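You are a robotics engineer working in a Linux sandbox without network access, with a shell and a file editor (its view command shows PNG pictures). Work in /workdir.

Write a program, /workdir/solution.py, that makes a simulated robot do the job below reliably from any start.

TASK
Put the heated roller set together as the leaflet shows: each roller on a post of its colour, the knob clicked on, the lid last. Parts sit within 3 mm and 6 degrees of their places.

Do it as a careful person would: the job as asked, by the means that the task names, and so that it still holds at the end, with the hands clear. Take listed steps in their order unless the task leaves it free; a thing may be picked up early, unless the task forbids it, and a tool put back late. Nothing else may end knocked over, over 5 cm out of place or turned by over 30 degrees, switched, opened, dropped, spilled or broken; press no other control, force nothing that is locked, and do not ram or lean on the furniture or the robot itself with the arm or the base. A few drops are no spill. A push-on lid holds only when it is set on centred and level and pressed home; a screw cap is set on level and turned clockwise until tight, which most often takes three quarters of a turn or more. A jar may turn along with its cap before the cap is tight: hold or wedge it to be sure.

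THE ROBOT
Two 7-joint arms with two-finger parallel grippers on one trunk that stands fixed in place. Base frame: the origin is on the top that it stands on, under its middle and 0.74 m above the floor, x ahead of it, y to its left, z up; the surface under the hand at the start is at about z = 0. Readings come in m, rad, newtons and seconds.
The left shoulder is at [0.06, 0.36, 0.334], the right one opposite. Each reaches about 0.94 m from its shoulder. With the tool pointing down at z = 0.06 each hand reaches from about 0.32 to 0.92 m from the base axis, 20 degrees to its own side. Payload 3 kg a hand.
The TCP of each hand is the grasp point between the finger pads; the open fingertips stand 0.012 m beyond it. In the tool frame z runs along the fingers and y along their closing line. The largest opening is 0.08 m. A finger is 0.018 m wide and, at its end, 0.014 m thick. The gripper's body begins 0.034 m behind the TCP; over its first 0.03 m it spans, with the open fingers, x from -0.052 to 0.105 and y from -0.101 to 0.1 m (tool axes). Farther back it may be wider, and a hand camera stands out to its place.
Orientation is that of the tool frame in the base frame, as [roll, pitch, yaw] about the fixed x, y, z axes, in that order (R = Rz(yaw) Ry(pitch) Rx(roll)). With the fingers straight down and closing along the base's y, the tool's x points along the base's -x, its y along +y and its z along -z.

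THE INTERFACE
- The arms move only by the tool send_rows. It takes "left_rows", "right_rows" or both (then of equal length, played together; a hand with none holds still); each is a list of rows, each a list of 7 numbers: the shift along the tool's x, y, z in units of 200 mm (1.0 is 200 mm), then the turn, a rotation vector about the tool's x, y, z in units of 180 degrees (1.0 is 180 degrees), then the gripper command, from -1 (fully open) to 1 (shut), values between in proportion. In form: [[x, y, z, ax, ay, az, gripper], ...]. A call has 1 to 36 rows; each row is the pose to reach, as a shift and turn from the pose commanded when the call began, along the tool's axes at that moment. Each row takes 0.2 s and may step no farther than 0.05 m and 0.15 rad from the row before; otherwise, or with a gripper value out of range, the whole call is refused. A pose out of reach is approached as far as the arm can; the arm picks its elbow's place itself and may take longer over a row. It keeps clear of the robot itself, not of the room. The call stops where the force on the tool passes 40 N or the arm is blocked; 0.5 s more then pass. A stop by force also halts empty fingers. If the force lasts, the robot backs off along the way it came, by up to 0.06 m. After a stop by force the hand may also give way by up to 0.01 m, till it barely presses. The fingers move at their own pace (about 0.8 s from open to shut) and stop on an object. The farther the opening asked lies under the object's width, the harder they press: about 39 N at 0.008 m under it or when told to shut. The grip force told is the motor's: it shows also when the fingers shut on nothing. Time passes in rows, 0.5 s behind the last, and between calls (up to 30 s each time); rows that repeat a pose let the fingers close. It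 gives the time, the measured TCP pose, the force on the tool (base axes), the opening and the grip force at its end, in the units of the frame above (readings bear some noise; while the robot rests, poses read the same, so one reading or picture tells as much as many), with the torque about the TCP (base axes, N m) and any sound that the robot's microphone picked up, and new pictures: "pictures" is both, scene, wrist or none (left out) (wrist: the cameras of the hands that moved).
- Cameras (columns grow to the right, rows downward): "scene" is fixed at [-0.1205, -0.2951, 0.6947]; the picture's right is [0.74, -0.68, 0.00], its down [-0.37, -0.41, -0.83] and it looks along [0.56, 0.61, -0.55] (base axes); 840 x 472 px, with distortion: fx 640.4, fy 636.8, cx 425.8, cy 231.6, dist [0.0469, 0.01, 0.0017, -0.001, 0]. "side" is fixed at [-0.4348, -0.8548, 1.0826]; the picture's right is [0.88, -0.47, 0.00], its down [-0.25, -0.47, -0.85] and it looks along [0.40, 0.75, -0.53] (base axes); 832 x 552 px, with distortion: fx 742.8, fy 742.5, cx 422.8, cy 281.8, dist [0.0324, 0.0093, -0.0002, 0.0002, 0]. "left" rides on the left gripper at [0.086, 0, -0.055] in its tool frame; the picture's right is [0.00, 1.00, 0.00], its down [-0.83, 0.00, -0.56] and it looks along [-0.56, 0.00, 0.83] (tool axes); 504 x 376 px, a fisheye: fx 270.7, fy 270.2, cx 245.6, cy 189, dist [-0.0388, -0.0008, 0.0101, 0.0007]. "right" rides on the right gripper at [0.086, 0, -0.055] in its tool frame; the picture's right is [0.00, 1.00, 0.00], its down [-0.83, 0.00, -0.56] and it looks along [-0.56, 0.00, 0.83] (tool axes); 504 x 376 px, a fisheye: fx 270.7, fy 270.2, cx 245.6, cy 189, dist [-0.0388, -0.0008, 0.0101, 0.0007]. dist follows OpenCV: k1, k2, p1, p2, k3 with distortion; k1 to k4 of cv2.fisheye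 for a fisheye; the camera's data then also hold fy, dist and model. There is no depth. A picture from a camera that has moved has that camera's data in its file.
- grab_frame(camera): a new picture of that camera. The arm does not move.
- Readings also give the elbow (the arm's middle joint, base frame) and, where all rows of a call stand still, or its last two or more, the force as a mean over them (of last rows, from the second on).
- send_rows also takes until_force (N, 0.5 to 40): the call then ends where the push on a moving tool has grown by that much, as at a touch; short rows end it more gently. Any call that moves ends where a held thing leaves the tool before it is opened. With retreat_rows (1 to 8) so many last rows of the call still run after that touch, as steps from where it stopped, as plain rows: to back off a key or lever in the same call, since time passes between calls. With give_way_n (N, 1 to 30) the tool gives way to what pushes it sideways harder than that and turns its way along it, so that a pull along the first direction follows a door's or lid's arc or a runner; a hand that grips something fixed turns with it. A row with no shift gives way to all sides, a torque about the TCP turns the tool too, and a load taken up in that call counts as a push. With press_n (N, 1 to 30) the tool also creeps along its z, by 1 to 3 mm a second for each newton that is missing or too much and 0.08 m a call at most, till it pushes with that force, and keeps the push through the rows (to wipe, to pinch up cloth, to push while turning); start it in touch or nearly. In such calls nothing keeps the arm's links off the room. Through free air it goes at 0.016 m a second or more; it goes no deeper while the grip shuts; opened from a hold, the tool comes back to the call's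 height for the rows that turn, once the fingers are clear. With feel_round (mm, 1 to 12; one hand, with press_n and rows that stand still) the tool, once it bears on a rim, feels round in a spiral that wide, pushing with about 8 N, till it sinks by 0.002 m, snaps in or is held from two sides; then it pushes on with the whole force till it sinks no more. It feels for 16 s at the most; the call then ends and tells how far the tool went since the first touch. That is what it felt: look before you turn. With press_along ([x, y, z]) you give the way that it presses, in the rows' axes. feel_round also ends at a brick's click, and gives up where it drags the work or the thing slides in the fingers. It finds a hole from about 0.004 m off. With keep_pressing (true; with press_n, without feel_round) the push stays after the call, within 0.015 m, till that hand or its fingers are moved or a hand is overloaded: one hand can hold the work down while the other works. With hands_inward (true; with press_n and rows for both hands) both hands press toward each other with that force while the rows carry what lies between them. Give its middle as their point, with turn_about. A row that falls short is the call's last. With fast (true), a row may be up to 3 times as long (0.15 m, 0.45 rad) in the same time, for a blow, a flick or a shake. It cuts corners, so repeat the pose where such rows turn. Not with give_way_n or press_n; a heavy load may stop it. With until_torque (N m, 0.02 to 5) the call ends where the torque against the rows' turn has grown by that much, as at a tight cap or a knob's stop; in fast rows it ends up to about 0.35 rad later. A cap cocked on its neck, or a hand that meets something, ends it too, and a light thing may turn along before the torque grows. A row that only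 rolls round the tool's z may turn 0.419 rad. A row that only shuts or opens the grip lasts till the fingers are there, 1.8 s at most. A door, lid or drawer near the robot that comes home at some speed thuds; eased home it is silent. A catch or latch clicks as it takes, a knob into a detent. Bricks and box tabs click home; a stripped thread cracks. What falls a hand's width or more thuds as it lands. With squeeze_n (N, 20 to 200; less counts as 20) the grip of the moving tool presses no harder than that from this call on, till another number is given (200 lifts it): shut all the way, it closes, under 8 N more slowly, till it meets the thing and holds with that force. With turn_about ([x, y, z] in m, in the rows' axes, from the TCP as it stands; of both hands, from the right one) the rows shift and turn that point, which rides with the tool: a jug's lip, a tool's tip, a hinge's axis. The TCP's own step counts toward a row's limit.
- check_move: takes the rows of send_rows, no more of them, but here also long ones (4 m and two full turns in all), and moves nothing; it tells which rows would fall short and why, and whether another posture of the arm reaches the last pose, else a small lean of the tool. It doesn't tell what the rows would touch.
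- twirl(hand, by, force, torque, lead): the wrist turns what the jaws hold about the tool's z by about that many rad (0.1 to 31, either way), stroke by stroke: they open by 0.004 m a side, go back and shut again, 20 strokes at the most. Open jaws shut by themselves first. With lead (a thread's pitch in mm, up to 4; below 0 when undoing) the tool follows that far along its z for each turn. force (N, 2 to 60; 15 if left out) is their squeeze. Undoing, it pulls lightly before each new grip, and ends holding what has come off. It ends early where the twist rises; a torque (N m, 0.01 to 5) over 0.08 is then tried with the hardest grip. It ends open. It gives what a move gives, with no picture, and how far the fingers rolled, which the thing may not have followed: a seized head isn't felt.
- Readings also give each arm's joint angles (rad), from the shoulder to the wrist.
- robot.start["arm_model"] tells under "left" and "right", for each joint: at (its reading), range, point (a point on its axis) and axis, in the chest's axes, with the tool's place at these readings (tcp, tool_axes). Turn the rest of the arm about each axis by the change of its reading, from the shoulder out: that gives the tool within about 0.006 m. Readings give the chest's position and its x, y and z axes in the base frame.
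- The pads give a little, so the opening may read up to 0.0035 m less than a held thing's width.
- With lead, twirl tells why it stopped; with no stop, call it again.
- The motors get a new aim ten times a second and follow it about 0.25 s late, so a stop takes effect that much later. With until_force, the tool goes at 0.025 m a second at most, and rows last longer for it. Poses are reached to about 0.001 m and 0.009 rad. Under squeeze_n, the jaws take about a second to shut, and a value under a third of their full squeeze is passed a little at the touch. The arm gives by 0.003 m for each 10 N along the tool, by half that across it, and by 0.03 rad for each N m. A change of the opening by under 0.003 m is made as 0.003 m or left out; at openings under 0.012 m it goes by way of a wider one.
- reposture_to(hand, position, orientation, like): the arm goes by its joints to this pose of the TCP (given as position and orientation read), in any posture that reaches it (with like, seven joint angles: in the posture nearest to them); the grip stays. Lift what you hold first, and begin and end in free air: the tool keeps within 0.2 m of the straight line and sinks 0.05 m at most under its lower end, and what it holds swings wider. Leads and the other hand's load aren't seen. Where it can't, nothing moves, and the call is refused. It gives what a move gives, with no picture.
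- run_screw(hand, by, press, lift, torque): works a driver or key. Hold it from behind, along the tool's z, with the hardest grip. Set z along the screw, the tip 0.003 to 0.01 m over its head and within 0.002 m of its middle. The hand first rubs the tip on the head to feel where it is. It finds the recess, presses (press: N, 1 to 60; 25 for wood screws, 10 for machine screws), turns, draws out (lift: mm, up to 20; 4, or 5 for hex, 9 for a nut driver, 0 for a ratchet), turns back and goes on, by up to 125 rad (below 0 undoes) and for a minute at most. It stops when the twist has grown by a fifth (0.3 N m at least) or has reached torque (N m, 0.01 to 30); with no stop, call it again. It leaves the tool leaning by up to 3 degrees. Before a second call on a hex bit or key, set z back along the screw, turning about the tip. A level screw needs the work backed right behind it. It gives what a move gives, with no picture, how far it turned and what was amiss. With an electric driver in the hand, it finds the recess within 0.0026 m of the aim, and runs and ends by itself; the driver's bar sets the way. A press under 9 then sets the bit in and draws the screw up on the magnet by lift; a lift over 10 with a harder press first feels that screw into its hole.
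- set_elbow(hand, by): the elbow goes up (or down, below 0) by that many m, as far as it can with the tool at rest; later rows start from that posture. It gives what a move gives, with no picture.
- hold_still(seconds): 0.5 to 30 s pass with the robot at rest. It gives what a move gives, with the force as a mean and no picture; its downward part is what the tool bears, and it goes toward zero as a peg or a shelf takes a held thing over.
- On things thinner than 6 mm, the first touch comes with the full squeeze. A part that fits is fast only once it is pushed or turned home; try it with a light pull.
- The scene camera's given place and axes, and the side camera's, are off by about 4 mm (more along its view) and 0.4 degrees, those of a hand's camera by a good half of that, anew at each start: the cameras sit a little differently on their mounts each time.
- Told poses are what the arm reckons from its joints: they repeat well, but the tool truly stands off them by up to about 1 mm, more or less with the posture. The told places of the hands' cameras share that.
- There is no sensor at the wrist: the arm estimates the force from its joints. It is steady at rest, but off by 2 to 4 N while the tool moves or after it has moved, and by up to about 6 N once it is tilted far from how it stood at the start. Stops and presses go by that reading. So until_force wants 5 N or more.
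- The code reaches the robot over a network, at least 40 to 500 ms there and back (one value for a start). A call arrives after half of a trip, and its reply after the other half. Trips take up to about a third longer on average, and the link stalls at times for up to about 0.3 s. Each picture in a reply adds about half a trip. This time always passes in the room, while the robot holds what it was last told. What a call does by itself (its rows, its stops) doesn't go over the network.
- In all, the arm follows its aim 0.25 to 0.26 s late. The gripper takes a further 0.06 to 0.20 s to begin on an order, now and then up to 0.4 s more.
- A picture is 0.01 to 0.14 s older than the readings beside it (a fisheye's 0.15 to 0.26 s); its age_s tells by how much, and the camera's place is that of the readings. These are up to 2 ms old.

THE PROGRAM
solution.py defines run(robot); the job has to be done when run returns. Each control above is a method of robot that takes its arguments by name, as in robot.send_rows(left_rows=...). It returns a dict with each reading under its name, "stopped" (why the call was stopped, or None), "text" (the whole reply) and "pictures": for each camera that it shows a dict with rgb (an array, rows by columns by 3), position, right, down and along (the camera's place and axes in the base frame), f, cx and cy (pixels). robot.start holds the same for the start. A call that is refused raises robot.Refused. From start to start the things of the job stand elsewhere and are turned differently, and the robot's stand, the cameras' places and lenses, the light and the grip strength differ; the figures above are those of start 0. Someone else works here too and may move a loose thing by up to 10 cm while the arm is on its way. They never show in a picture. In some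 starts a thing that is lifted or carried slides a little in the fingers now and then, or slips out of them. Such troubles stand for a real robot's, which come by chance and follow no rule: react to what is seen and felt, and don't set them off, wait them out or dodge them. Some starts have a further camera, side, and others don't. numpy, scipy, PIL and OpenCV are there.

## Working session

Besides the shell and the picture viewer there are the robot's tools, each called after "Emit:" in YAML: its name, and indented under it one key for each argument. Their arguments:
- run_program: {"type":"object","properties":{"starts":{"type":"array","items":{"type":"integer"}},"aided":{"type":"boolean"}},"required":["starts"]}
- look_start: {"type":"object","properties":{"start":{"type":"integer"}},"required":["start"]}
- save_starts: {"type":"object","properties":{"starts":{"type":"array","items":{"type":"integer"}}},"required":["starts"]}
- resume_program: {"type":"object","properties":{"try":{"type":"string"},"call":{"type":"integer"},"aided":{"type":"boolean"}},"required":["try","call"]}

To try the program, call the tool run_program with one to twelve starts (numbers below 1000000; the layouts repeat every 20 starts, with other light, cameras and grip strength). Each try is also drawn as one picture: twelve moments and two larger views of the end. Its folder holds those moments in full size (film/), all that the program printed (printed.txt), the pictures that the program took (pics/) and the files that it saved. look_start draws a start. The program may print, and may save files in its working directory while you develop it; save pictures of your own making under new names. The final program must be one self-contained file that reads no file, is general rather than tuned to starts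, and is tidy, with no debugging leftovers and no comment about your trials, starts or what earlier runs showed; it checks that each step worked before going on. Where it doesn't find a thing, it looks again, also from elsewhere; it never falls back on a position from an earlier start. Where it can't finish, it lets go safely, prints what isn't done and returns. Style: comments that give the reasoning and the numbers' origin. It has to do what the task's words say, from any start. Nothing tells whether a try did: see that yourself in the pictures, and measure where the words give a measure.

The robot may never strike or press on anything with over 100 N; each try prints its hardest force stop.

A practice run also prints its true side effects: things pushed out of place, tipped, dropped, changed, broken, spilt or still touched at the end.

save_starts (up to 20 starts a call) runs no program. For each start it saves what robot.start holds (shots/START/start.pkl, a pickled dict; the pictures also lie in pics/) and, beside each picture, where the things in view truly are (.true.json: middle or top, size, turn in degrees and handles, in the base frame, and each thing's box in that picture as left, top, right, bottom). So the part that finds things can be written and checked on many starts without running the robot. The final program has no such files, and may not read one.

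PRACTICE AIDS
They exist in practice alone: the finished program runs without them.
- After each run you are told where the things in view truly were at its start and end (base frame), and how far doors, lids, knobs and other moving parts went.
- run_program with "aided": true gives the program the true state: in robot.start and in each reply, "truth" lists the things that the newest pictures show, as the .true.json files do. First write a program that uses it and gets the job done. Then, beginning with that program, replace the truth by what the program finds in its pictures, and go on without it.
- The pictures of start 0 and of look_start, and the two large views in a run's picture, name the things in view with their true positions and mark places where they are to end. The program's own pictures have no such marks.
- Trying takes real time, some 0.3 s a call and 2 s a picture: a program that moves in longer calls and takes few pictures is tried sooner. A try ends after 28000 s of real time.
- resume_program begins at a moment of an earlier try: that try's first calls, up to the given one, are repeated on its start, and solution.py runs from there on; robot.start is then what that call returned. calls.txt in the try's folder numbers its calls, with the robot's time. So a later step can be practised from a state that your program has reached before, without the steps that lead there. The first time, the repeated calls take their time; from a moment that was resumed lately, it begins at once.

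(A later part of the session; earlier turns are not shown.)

View /workdir/tmp/z0.png

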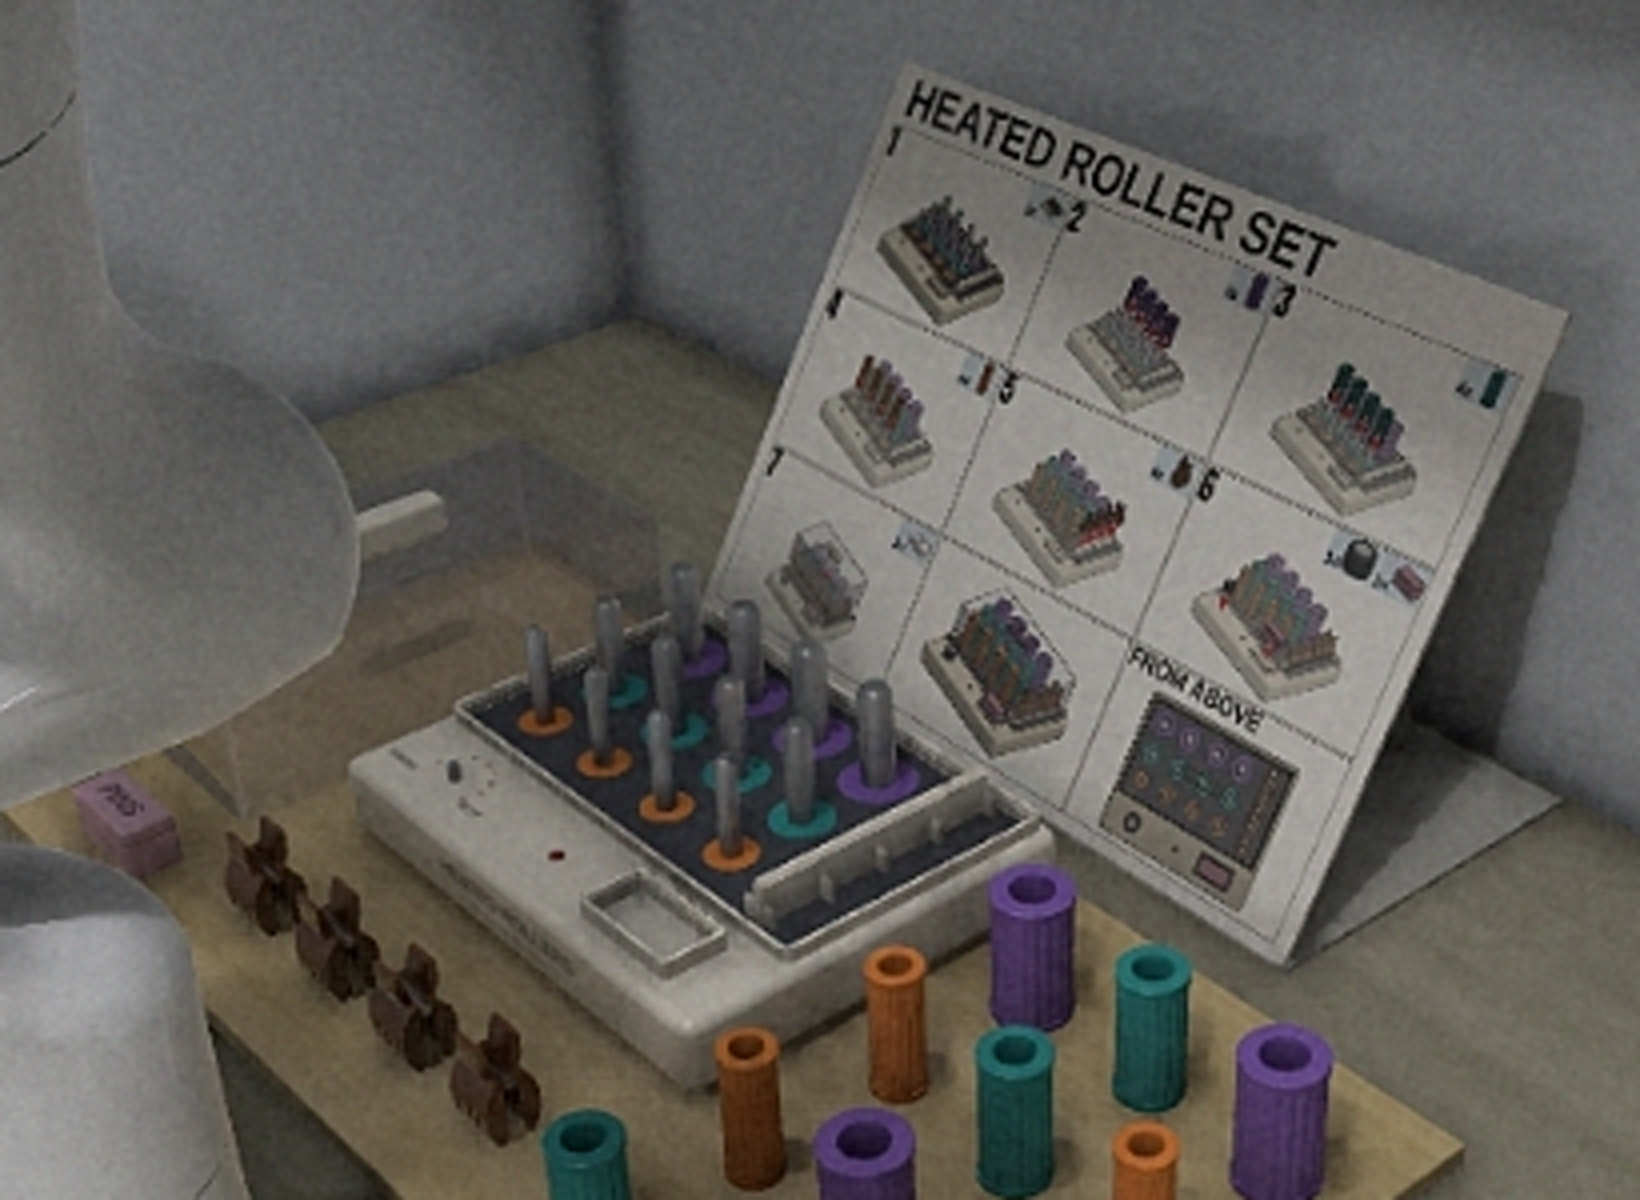

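View /workdir/tmp/m0.png

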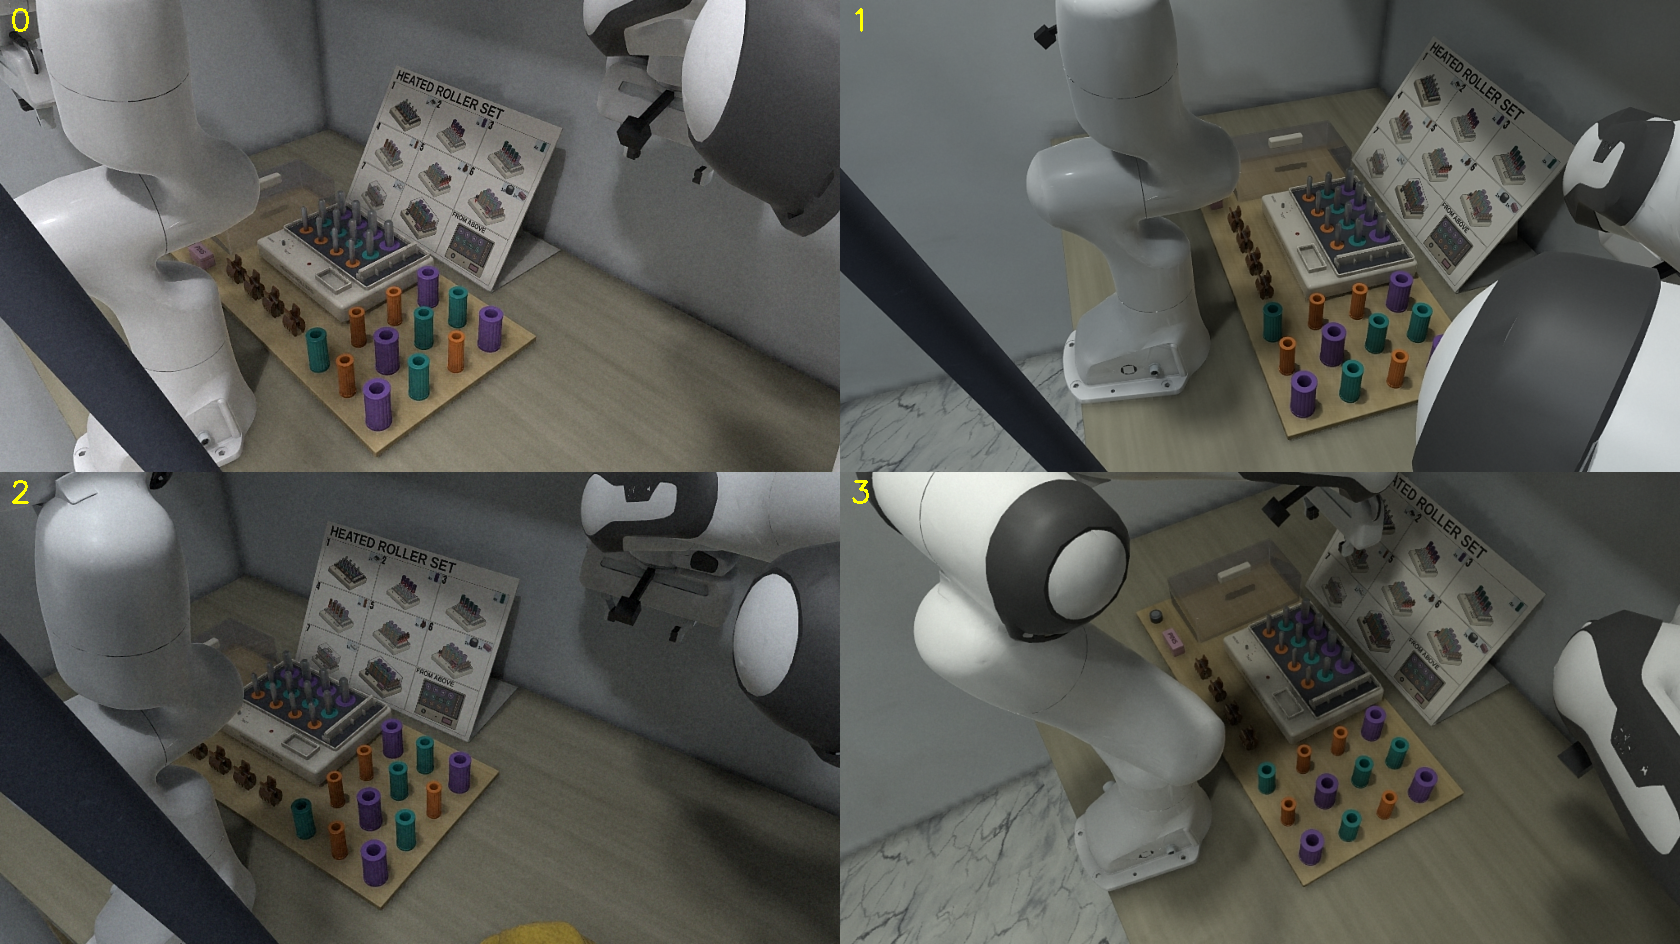

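View /workdir/tmp/m4.png

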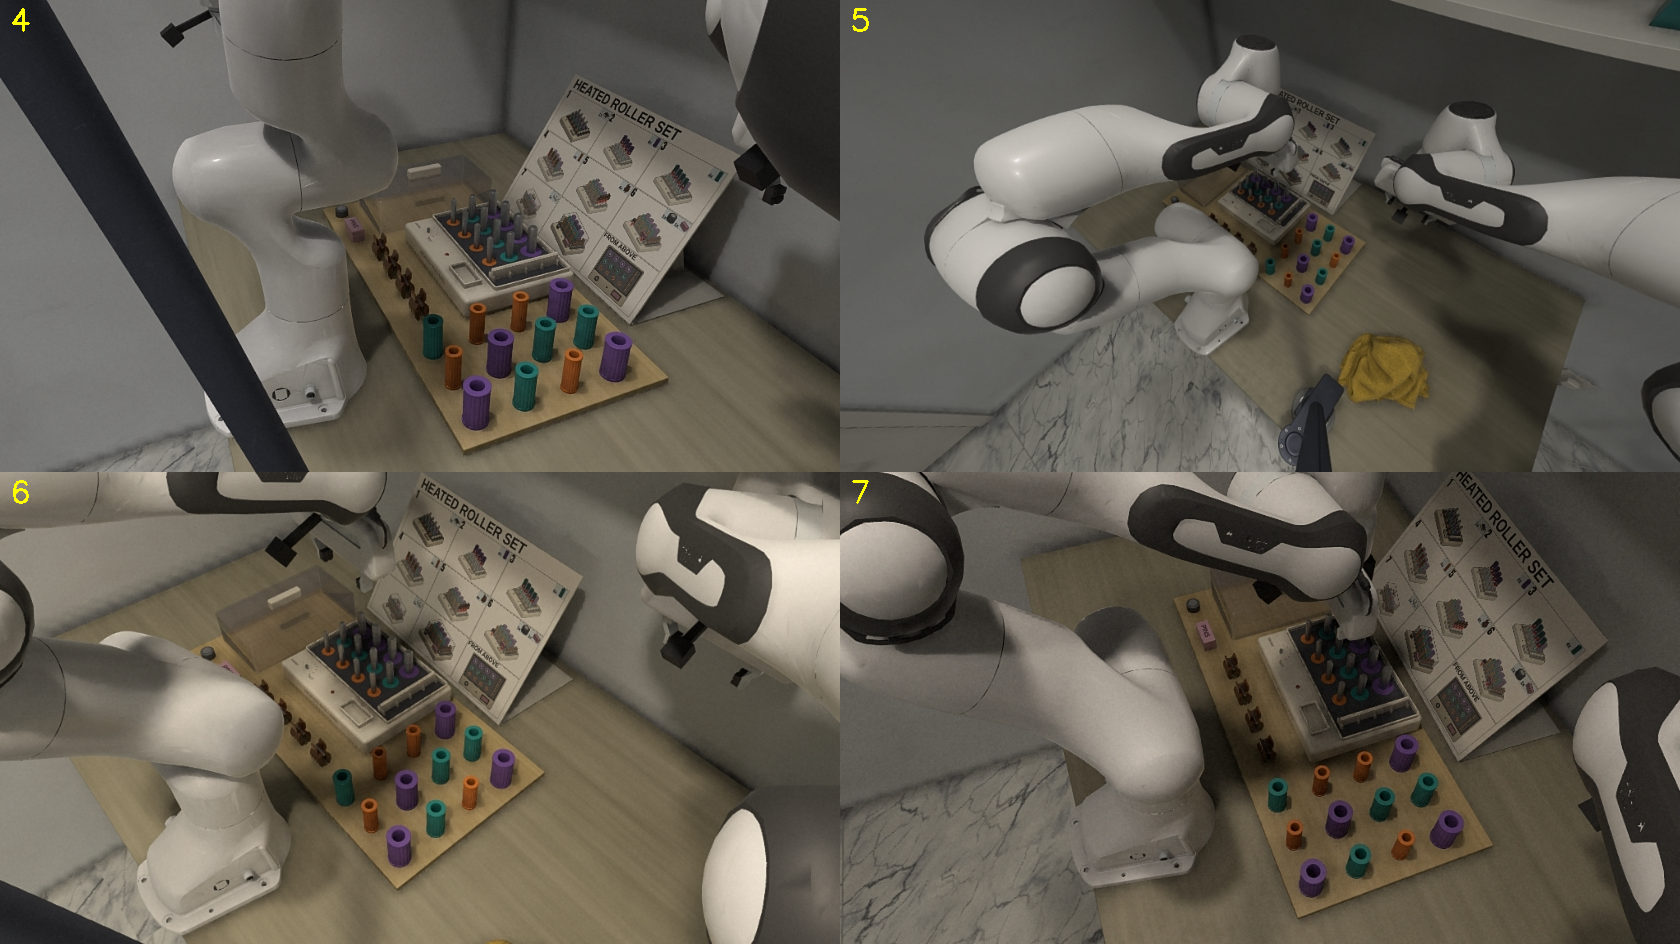

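View /workdir/tmp/m8.png

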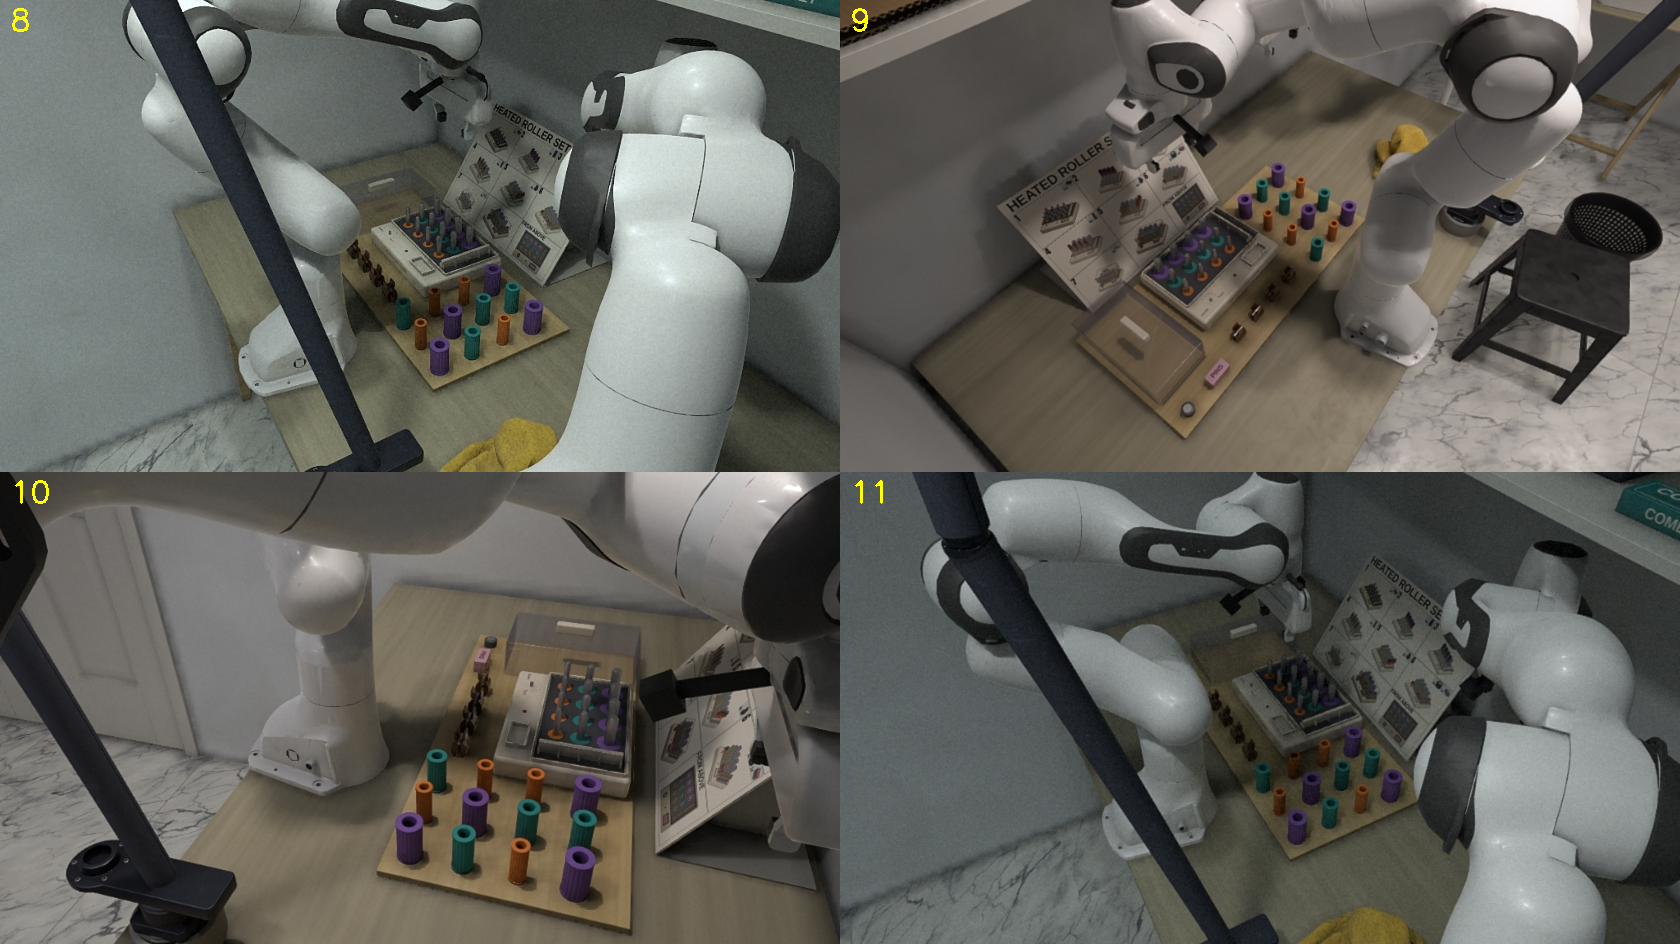

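```bash
cd /workdir; python3 -c "
import json
ref=None
for i in range(20):
    t=json.load(open(f'shots/{i}/pics/000_scene.true.json'))['things']
    s=sorted((x['name'],tuple(x['centre']),tuple(x['size'])) for x in t)
    if ref is None: ref=s
    print(i,s==ref, [ (a,b) for a,b in zip(s,ref) if a!=b][:3])
    for c in ['left','right','side']:
        t=json.load(open(f'shots/{i}/pics/000_{c}.true.json'))['things']
        n=set(x['name'] for x in t)-set(x[0] for x in ref)
        if n: print(c,n)
"
```

```text
0 True []
1 True []
2 True []
3 True []
4 True []
5 True []
6 True []
7 True []
8 True []
9 True []
10 True []
11 True []
12 True []
13 True []
14 True []
15 True []
16 True []
17 True []
18 True []
19 True []
```

Emit:
look_start:
  start: 9

```text
clock: 0.0
left_position: [0.4613, 0.4891, 0.3484]
left_orientation: [-3.141, 0.003, -3.138]
left_contact_force: [0.0, 0.0, 0.0]
left_ft_torque: [0.0, 0.0, 0.0]
left_width: 0.08
left_grasp_force: 0.1
left_joint angles: [-0.349, -0.398, 0.035, 2.443, 0.016, 1.093, -0.323]
left_elbow: [0.0181, 0.341, 0.6571]
right_position: [0.5214, 0.069, 0.3464]
right_orientation: [-3.141, 0.002, 3.14]
right_contact_force: [0.0, 0.0, 0.0]
right_ft_torque: [0.0, 0.0, 0.0]
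right_width: 0.08
right_grasp_force: 0.1
right_joint angles: [0.705, 0.239, 0.049, 1.719, -0.014, 1.183, 0.759]
right_elbow: [0.1752, -0.257, 0.6219]
chest position: [-0.0, -0.0001, 0.3338]
chest axes: [[1.0, 0.0, 0.0], [0.0, 1.0, 0.0], [0.0, 0.0, 1.0]]
pictures: runs/002_start9/pics/000_scene.png, runs/002_start9/pics/000_right.png, runs/002_start9/pics/000_left.png, runs/002_start9/pics/000_side.png
```

View /workdir/runs/002_start9/pics/000_scene.png

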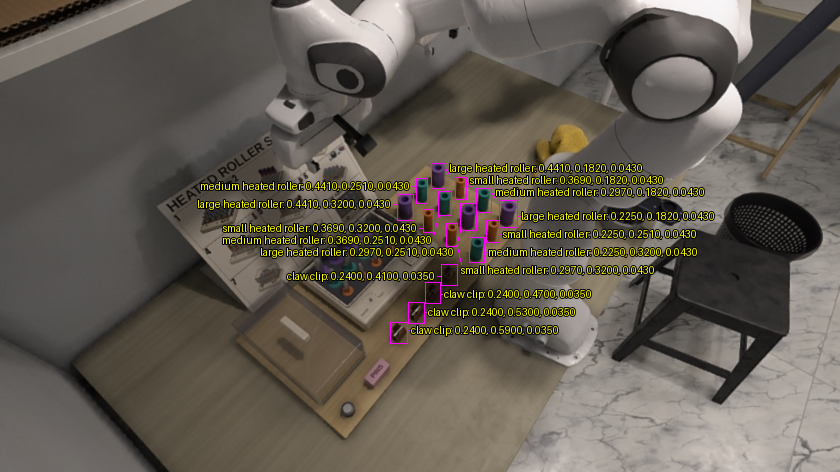

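View /workdir/shots/5/pics/000_left.png

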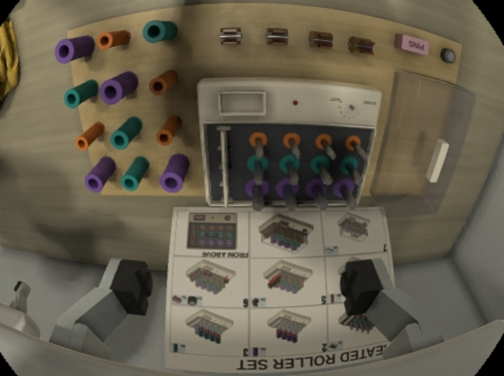

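```bash
mkdir -p /workdir/dev; cd /workdir/dev; cat > lib0.py <<'EOF'
import numpy as np, cv2, pickle, time
from scipy.spatial.transform import Rotation as Rot

def Rdown(yaw_deg=0.0, lean_deg=0.0, side_deg=0.0):
    """yaw 0: camera toward the robot, looking along +x. lean>0: camera looks more steeply down."""
    return Rot.from_euler('z', yaw_deg, degrees=True).as_matrix() @ np.diag([-1., 1., -1.]) @ Rot.from_euler('y', lean_deg, degrees=True).as_matrix() @ Rot.from_euler('x', side_deg, degrees=True).as_matrix()

class Arm:
    def __init__(s, robot, hand='left'):
        s.robot, s.hand = robot, hand
        s.last = robot.start
        s.p = np.array(s.last[hand+'_position'], float)
        s.R = Rot.from_euler('xyz', s.last[hand+'_orientation']).as_matrix()
        s.g = -1.0
    def meas(s):
        return np.array(s.last[s.hand+'_position'], float), Rot.from_euler('xyz', s.last[s.hand+'_orientation']).as_matrix()
    def sync(s):
        s.p, s.R = s.meas()
    def rows(s, p, R, g, step=0.045, astep=0.14, hold=0):
        d = s.R.T @ (np.asarray(p) - s.p)
        rv = Rot.from_matrix(s.R.T @ R).as_rotvec()
        n = int(max(1, np.ceil(np.linalg.norm(d)/step), np.ceil(np.linalg.norm(rv)/astep)))
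        rows = [list(d*k/n/0.2) + list(rv*k/n/np.pi) + [g] for k in range(1, n+1)]
        return rows + [rows[-1]]*hold
    def go(s, p, R=None, g=None, step=0.045, hold=0, **kw):
        R = s.R if R is None else R
        g = s.g if g is None else g
        rows = s.rows(p, R, g, step, hold=hold)
        s.last = s.robot.send_rows(**{s.hand+'_rows': [[float(x) for x in r] for r in rows]}, **kw)
        s.g = g
        s.p, s.R = np.array(p, float), R
        mp, mR = s.meas()
        print('go', np.round(p,4), 'err', np.round((mp-s.p)*1000,1), np.round(Rot.from_matrix(mR@s.R.T).as_rotvec(degrees=True),2), 'F', s.last[s.hand+'_contact_force'], 'w', s.last[s.hand+'_width'], 'q', s.last[s.hand+'_joint angles'], s.last['stopped'])
        if s.last['stopped']: print(s.last['text']); s.sync()
        return s.last
    def check(s, p, R):
        d = s.R.T @ (np.asarray(p) - s.p)
        rv = Rot.from_matrix(s.R.T @ R).as_rotvec()
        return s.robot.check_move(**{s.hand+'_rows': [[float(x) for x in list(d/0.2)+list(rv/np.pi)+[s.g]]]})
EOF
cat lib0.py - > ../solution.py <<'EOF'

def run(robot):
    a = Arm(robot)
    pics = []
    def look(p, R):
        r = a.go(p, R, hold=2, pictures='wrist')
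        pics.append(r['pictures']['left'])
    look([0.36,0.45,0.30], Rdown())
    r=a.check([0.225,0.32,0.06], Rdown()); print(r)
    for pt in [(0.225,0.32,0.06),(0.225,0.251,0.06),(0.24,0.41,0.05),(0.24,0.47,0.05)]:
        for yaw in (0,45,90,-45,-90,135,-135):
            r=a.check(pt, Rdown(yaw)); print(pt,yaw,r['text'][:400].replace('\n',' | '))
    look([0.40,0.50,0.22], Rdown())
    look([0.42,0.42,0.20], Rdown())
    look([0.42,0.55,0.20], Rdown())
    look([0.36,0.50,0.12], Rdown())
    look([0.36,0.42,0.12], Rdown())
    look([0.34,0.57,0.12], Rdown())
    look([0.30,0.57,0.15], Rdown())
    look([0.30,0.72,0.15], Rdown())
    pickle.dump(pics, open('pics.pkl','wb'))
EOF
```

```text
(no output)
```

Emit:
run_program:
  starts: [6]

```text
start 6: the program ran to its end; ended at 21 s after 38 calls; force stops 0; side effects: none; picture: runs/003_start6/film.png
truly, at the start (base frame, m): large heated roller middle [0.225, 0.182, 0.043], turned -90.0 degrees; large heated roller middle [0.297, 0.251, 0.043], turned -90.0 degrees; large heated roller middle [0.441, 0.32, 0.043], turned -90.0 degrees; large heated roller middle [0.441, 0.182, 0.043], turned -90.0 degrees; medium heated roller middle [0.225, 0.32, 0.043], turned -90.0 degrees; medium heated roller middle [0.297, 0.182, 0.043], turned -90.0 degrees; medium heated roller middle [0.369, 0.251, 0.043], turned -90.0 degrees; medium heated roller middle [0.441, 0.251, 0.043], turned -90.0 degrees; small heated roller middle [0.225, 0.251, 0.043], turned -90.0 degrees; small heated roller middle [0.297, 0.32, 0.043], turned -90.0 degrees; small heated roller middle [0.369, 0.32, 0.043], turned -90.0 degrees; small heated roller middle [0.369, 0.182, 0.043], turned -90.0 degrees;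 claw clip middle [0.24, 0.59, 0.035], turned -90.0 degrees; claw clip middle [0.24, 0.53, 0.035], turned -90.0 degrees; claw clip middle [0.24, 0.47, 0.035], turned -90.0 degrees; claw clip middle [0.24, 0.41, 0.035], turned -90.0 degrees
truly, at the end (base frame, m): large heated roller middle [0.225, 0.182, 0.043], turned -90.0 degrees; large heated roller middle [0.297, 0.251, 0.043], turned -90.0 degrees; large heated roller middle [0.441, 0.32, 0.043], turned -90.0 degrees; large heated roller middle [0.441, 0.182, 0.043], turned -90.0 degrees; medium heated roller middle [0.225, 0.32, 0.043], turned -90.0 degrees; medium heated roller middle [0.297, 0.182, 0.043], turned -90.0 degrees; medium heated roller middle [0.369, 0.251, 0.043], turned -90.0 degrees; medium heated roller middle [0.441, 0.251, 0.043], turned -90.0 degrees; small heated roller middle [0.225, 0.251, 0.043], turned -90.0 degrees; small heated roller middle [0.297, 0.32, 0.043], turned -90.0 degrees; small heated roller middle [0.369, 0.32, 0.043], turned -90.0 degrees; small heated roller middle [0.369, 0.182, 0.043], turned -90.0 degrees; claw clip middle [0.24, 0.59, 0.035], turned -90.0 degrees; claw clip middle [0.24, 0.53, 0.035], turned -90.0 degrees; claw clip middle [0.24, 0.47, 0.035], turned -90.0 degrees; claw clip middle [0.24, 0.41, 0.035], turned -90.0 degrees
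ft hand would fall short: row 1 (row 1: joint 2, 4 at its end (1 is at the shoulder); short by 0.125 m and 0.0 rad; another posture of the arm reaches the last pose)
(0.24, 0.47, 0.05) 45 left hand would fall short: row 1 (row 1: joint 2, 4 at its end (1 is at the shoulder); short by 0.125 m and 0.349 rad; another posture of the arm reaches the last pose)
(0.24, 0.47, 0.05) 90 left hand would fall short: row 1 (row 1: joint 2, 4 at its end (1 is at the shoulder); short by 0.126 m and 0.716 rad; another posture of the arm reaches the last pose)
(0.24, 0.47, 0.05) -45 left hand would fall short: row 1 (row 1: joint 2, 4 at its end (1 is at the shoulder); short by 0.125 m and 0.349 rad; another posture of the arm reaches the last pose)
(0.24, 0.47, 0.05) -90 left hand would fall short: row 1 (row 1: joint 2, 4 at its end (1 is at the shoulder); short by 0.126 m and 0.716 rad; another posture of the arm reaches the last pose)
(0.24, 0.47, 0.05) 135 left hand would fall short: row 1 (row 1: joint 2, 4 at its end (1 is at the shoulder); short by 0.123 m and 1.03 rad; another posture of the arm reaches the last pose)
(0.24, 0.47, 0.05) -135 left hand would fall short: row 1 (row 1: joint 2, 4 at its end (1 is at the shoulder); short by 0.123 m and 1.03 rad; another posture of the arm reaches the last pose)
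go [0.4  0.5  0.22] err [-0.5  0.2 -0.1] [ 0.03 -0.   -0.03] F [-0.4, -1.4, 1.0] w 0.08 q [-0.335, -0.372, -0.061, 2.784, -0.033, 0.73, -0.368] None
go [0.42 0.42 0.2 ] err [-0.3  0.   0.2] [ 0.03 -0.   -0.03] F [-0.3, -1.0, 0.5] w 0.08 q [-0.223, -0.33, 0.065, 2.81, 0.035, 0.661, -0.19] None
go [0.42 0.55 0.2 ] err [-0.4  0.2 -0.1] [ 0.03 -0.   -0.03] F [-1.0, -1.1, 0.6] w 0.08 q [-0.363, -0.201, -0.129, 2.683, -0.04, 0.66, -0.457] None
go [0.36 0.5  0.12] err [-0.9  0.  -0.2] [ 0.03 -0.   -0.03] F [0.8, -1.2, 1.9] w 0.08 q [-0.344, -0.155, -0.108, 2.944, -0.047, 0.353, -0.405] None
go [0.36 0.42 0.12] err [ 0.   0.1 -0.1] [ 0.03 -0.   -0.03] F [0.0, 0.9, 0.9] w 0.08 q [-0.218, -0.223, 0.026, 3.019, 0.017, 0.346, -0.209] None
go [0.34 0.57 0.12] err [-0.7  0.  -0.4] [0.03 0.   0.09] F [-0.1, -0.3, 0.5] w 0.08 q [-0.422, -0.108, -0.241, 2.885, -0.072, 0.361, -0.593] None
go [0.3  0.57 0.15] err [-0.8 -0.3  0.1] [0.03 0.   0.09] F [-0.1, -0.8, 1.8] w 0.08 q [-0.508, -0.325, -0.262, 2.976, -0.176, 0.485, -0.599] None
go [0.3  0.72 0.15] err [-0.5  0.3  0.1] [ 0.03 -0.   -0.03] F [-1.6, -1.2, 1.5] w 0.08 q [-0.527, 0.002, -0.456, 2.621, 0.002, 0.518, -0.984] None
```

```bash
cd /workdir; ls runs/003_start6 runs/003_start6/pics; cut -c1-260 runs/003_start6/printed.txt | head -32; cat runs/003_start6/calls.txt | head -5
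```

```text
runs/003_start6:
calls.txt
film
film.png
pics
pics.pkl
printed.txt
solution.py

runs/003_start6/pics:
000_left.json
000_left.png
000_right.json
000_right.png
000_scene.json
000_scene.png
000_side.json
000_side.png
001_left.json
001_left.png
032_left.json
032_left.png
033_left.json
033_left.png
034_left.json
034_left.png
036_left.json
036_left.png
037_left.json
037_left.png
038_left.json
038_left.png
040_left.json
040_left.png
041_left.json
041_left.png
go [0.36 0.45 0.3 ] err [-0.4 -0.1  0. ] [-0.09  0.   -0.03] F [-0.8, 0.3, 1.9] w 0.08 q [-0.297, -0.733, 0.005, 2.819, 0.005, 1.058, -0.295] None
{'stopped': None, 'text': "left hand would fall short: row 1 (row 1: the arm would meet the robot's body; short by 0.198 m and 0.0 rad; no clear posture reaches the last pose from here; it does with the tool turned by [0.0, 0.524, 0.0] rad about the base axes)
(0.225, 0.32, 0.06) 0 left hand would fall short: row 1 (row 1: the arm would meet the robot's body; short by 0.198 m and 0.0 rad; no clear posture reaches the last pose from here; it does with the tool turned by [0.0, 0.524, 0.0] rad about the base axes)
(0.225, 0.32, 0.06) 45 left hand would fall short: row 1 (row 1: the arm would meet the robot's body; short by 0.198 m and 0.524 rad; no clear posture reaches the last pose from here; it does with the tool turned by [-0.367, 0.367, 0.0] rad about the base axes
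(0.225, 0.32, 0.06) 90 left hand would fall short: row 1 (row 1: the arm would meet the robot's body; short by 0.198 m and 1.012 rad; no clear posture reaches the last pose from here; it does with the tool turned by [0.0, 0.524, 0.0] rad about the base axes)
(0.225, 0.32, 0.06) -45 left hand would fall short: row 1 (row 1: the arm would meet the robot's body; short by 0.198 m and 0.524 rad; no clear posture reaches the last pose from here; it does with the tool turned by [-0.192, 0.192, 0.0] rad about the base axe
(0.225, 0.32, 0.06) -90 left hand would fall short: row 1 (row 1: the arm would meet the robot's body; short by 0.189 m and 0.977 rad; no clear posture reaches the last pose from here; it does with the tool turned by [0.0, 0.524, 0.0] rad about the base axes)
(0.225, 0.32, 0.06) 135 left hand would fall short: row 1 (row 1: the arm would meet the robot's body; short by 0.189 m and 1.466 rad; another posture of the arm reaches the last pose)
(0.225, 0.32, 0.06) -135 left hand would fall short: row 1 (row 1: the arm would meet the robot's body; short by 0.189 m and 1.466 rad; no clear posture reaches the last pose from here; it does with the tool turned by [-0.367, 0.367, 0.0] rad about the base ax
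(0.225, 0.251, 0.06) 0 left hand would fall short: row 1 (row 1: the arm would meet the robot's body; short by 0.226 m and 0.0 rad; another posture of the arm reaches the last pose)
(0.225, 0.251, 0.06) 45 left hand would fall short: row 1 (row 1: the arm would meet the robot's body; short by 0.226 m and 0.524 rad; no clear posture reaches the last pose from here; it does with the tool turned by [0.0, 0.262, 0.0] rad about the base axes)
(0.225, 0.251, 0.06) 90 left hand would fall short: row 1 (row 1: the arm would meet the robot's body; short by 0.225 m and 1.03 rad; another posture of the arm reaches the last pose)
(0.225, 0.251, 0.06) -45 left hand would fall short: row 1 (row 1: the arm would meet the robot's body; short by 0.226 m and 0.524 rad; no clear posture reaches the last pose from here; it does with the tool turned by [0.0, 0.262, 0.0] rad about the base axes)
(0.225, 0.251, 0.06) -90 left hand would fall short: row 1 (row 1: the arm would meet the robot's body; short by 0.213 m and 0.995 rad; another posture of the arm reaches the last pose)
(0.225, 0.251, 0.06) 135 left hand would fall short: row 1 (row 1: the arm would meet the robot's body; short by 0.225 m and 1.553 rad; another posture of the arm reaches the last pose)
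(0.225, 0.251, 0.06) -135 left hand would fall short: row 1 (row 1: the arm would meet the robot's body; short by 0.213 m and 1.484 rad; no clear posture reaches the last pose from here; it does with the tool turned by [0.192, 0.192, 0.0] rad about the base ax
(0.24, 0.41, 0.05) 0 left hand would fall short: row 1 (row 1: joint 2, 4 at its end (1 is at the shoulder); short by 0.141 m and 0.0 rad; no clear posture reaches the last pose from here; it does with the tool turned by [-0.192, 0.192, 0.0] rad about the base
(0.24, 0.41, 0.05) 45 left hand would fall short: row 1 (row 1: joint 2, 4 at its end (1 is at the shoulder); short by 0.141 m and 0.401 rad; no clear posture reaches the last pose from here; it does with the tool turned by [-0.192, 0.192, 0.0] rad about the b
(0.24, 0.41, 0.05) 90 left hand would fall short: row 1 (row 1: joint 2, 4 at its end (1 is at the shoulder); short by 0.142 m and 0.785 rad; no clear posture reaches the last pose from here; it does with the tool turned by [-0.192, 0.192, 0.0] rad about the b
(0.24, 0.41, 0.05) -45 left hand would fall short: row 1 (row 1: joint 2, 4 at its end (1 is at the shoulder); short by 0.141 m and 0.401 rad; no clear posture reaches the last pose from here; it does with the tool turned by [-0.192, 0.192, 0.0] rad about the 
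(0.24, 0.41, 0.05) -90 left hand would fall short: row 1 (row 1: joint 2, 4 at its end (1 is at the shoulder); short by 0.142 m and 0.785 rad; no clear posture reaches the last pose from here; it does with the tool turned by [0.0, 0.262, 0.0] rad about the bas
(0.24, 0.41, 0.05) 135 left hand would fall short: row 1 (row 1: joint 2, 4 at its end (1 is at the shoulder); short by 0.141 m and 1.169 rad; no clear posture reaches the last pose from here; it does with the tool turned by [-0.192, 0.192, 0.0] rad about the 
(0.24, 0.41, 0.05) -135 left hand would fall short: row 1 (row 1: joint 2, 4 at its end (1 is at the shoulder); short by 0.141 m and 1.169 rad; another posture of the arm reaches the last pose)
(0.24, 0.47, 0.05) 0 left hand would fall short: row 1 (row 1: joint 2, 4 at its end (1 is at the shoulder); short by 0.125 m and 0.0 rad; another posture of the arm reaches the last pose)
(0.24, 0.47, 0.05) 45 left hand would fall short: row 1 (row 1: joint 2, 4 at its end (1 is at the shoulder); short by 0.125 m and 0.349 rad; another posture of the arm reaches the last pose)
(0.24, 0.47, 0.05) 90 left hand would fall short: row 1 (row 1: joint 2, 4 at its end (1 is at the shoulder); short by 0.126 m and 0.716 rad; another posture of the arm reaches the last pose)
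(0.24, 0.47, 0.05) -45 left hand would fall short: row 1 (row 1: joint 2, 4 at its end (1 is at the shoulder); short by 0.125 m and 0.349 rad; another posture of the arm reaches the last pose)
(0.24, 0.47, 0.05) -90 left hand would fall short: row 1 (row 1: joint 2, 4 at its end (1 is at the shoulder); short by 0.126 m and 0.716 rad; another posture of the arm reaches the last pose)
(0.24, 0.47, 0.05) 135 left hand would fall short: row 1 (row 1: joint 2, 4 at its end (1 is at the shoulder); short by 0.123 m and 1.03 rad; another posture of the arm reaches the last pose)
(0.24, 0.47, 0.05) -135 left hand would fall short: row 1 (row 1: joint 2, 4 at its end (1 is at the shoulder); short by 0.123 m and 1.03 rad; another posture of the arm reaches the last pose)
go [0.4  0.5  0.22] err [-0.5  0.2 -0.1] [ 0.03 -0.   -0.03] F [-0.4, -1.4, 1.0] w 0.08 q [-0.335, -0.372, -0.061, 2.784, -0.033, 0.73, -0.368] None
go [0.42 0.42 0.2 ] err [-0.3  0.   0.2] [ 0.03 -0.   -0.03] F [-0.3, -1.0, 0.5] w 0.08 q [-0.223, -0.33, 0.065, 2.81, 0.035, 0.661, -0.19] None
1 1.3 s send_rows
2 1.6 s check_move
3 1.8 s check_move
4 1.9 s check_move
5 2.1 s check_move
```

```bash
cd /workdir; cat > dev/mont.py <<'EOF'
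import sys, cv2, numpy as np
def mont(files, out, scale=1.6, cols=2, gain=1.0):
    ims=[]
    for f in files:
        im=cv2.imread(f) if isinstance(f,str) else f
        im=cv2.resize(im,None,fx=scale,fy=scale,interpolation=cv2.INTER_CUBIC)
        im=np.clip(im.astype(float)*gain,0,255).astype(np.uint8)
        if isinstance(f,str): cv2.putText(im,f.split('/')[-1][:-4],(5,18),0,0.6,(0,255,255),1)
        ims.append(im)
    H=max(i.shape[0] for i in ims); W=max(i.shape[1] for i in ims)
    ims=[cv2.copyMakeBorder(i,0,H-i.shape[0],0,W-i.shape[1],0) for i in ims]
    while len(ims)%cols: ims.append(np.zeros_like(ims[0]))
    cv2.imwrite(out,np.vstack([np.hstack(ims[i:i+cols]) for i in range(0,len(ims),cols)]))
if __name__=='__main__':
    mont(sys.argv[5:], sys.argv[1], float(sys.argv[2]), int(sys.argv[3]), float(sys.argv[4]))
EOF
cd runs/003_start6/pics; python3 /workdir/dev/mont.py /workdir/tmp/a.png 1.7 2 1.3 032_left.png 036_left.png 037_left.png 038_left.png;  python3 /workdir/dev/mont.py /workdir/tmp/b.png 1.7 2 1.3 033_left.png 034_left.png 040_left.png 041_left.png
```

```text
(no output)
```

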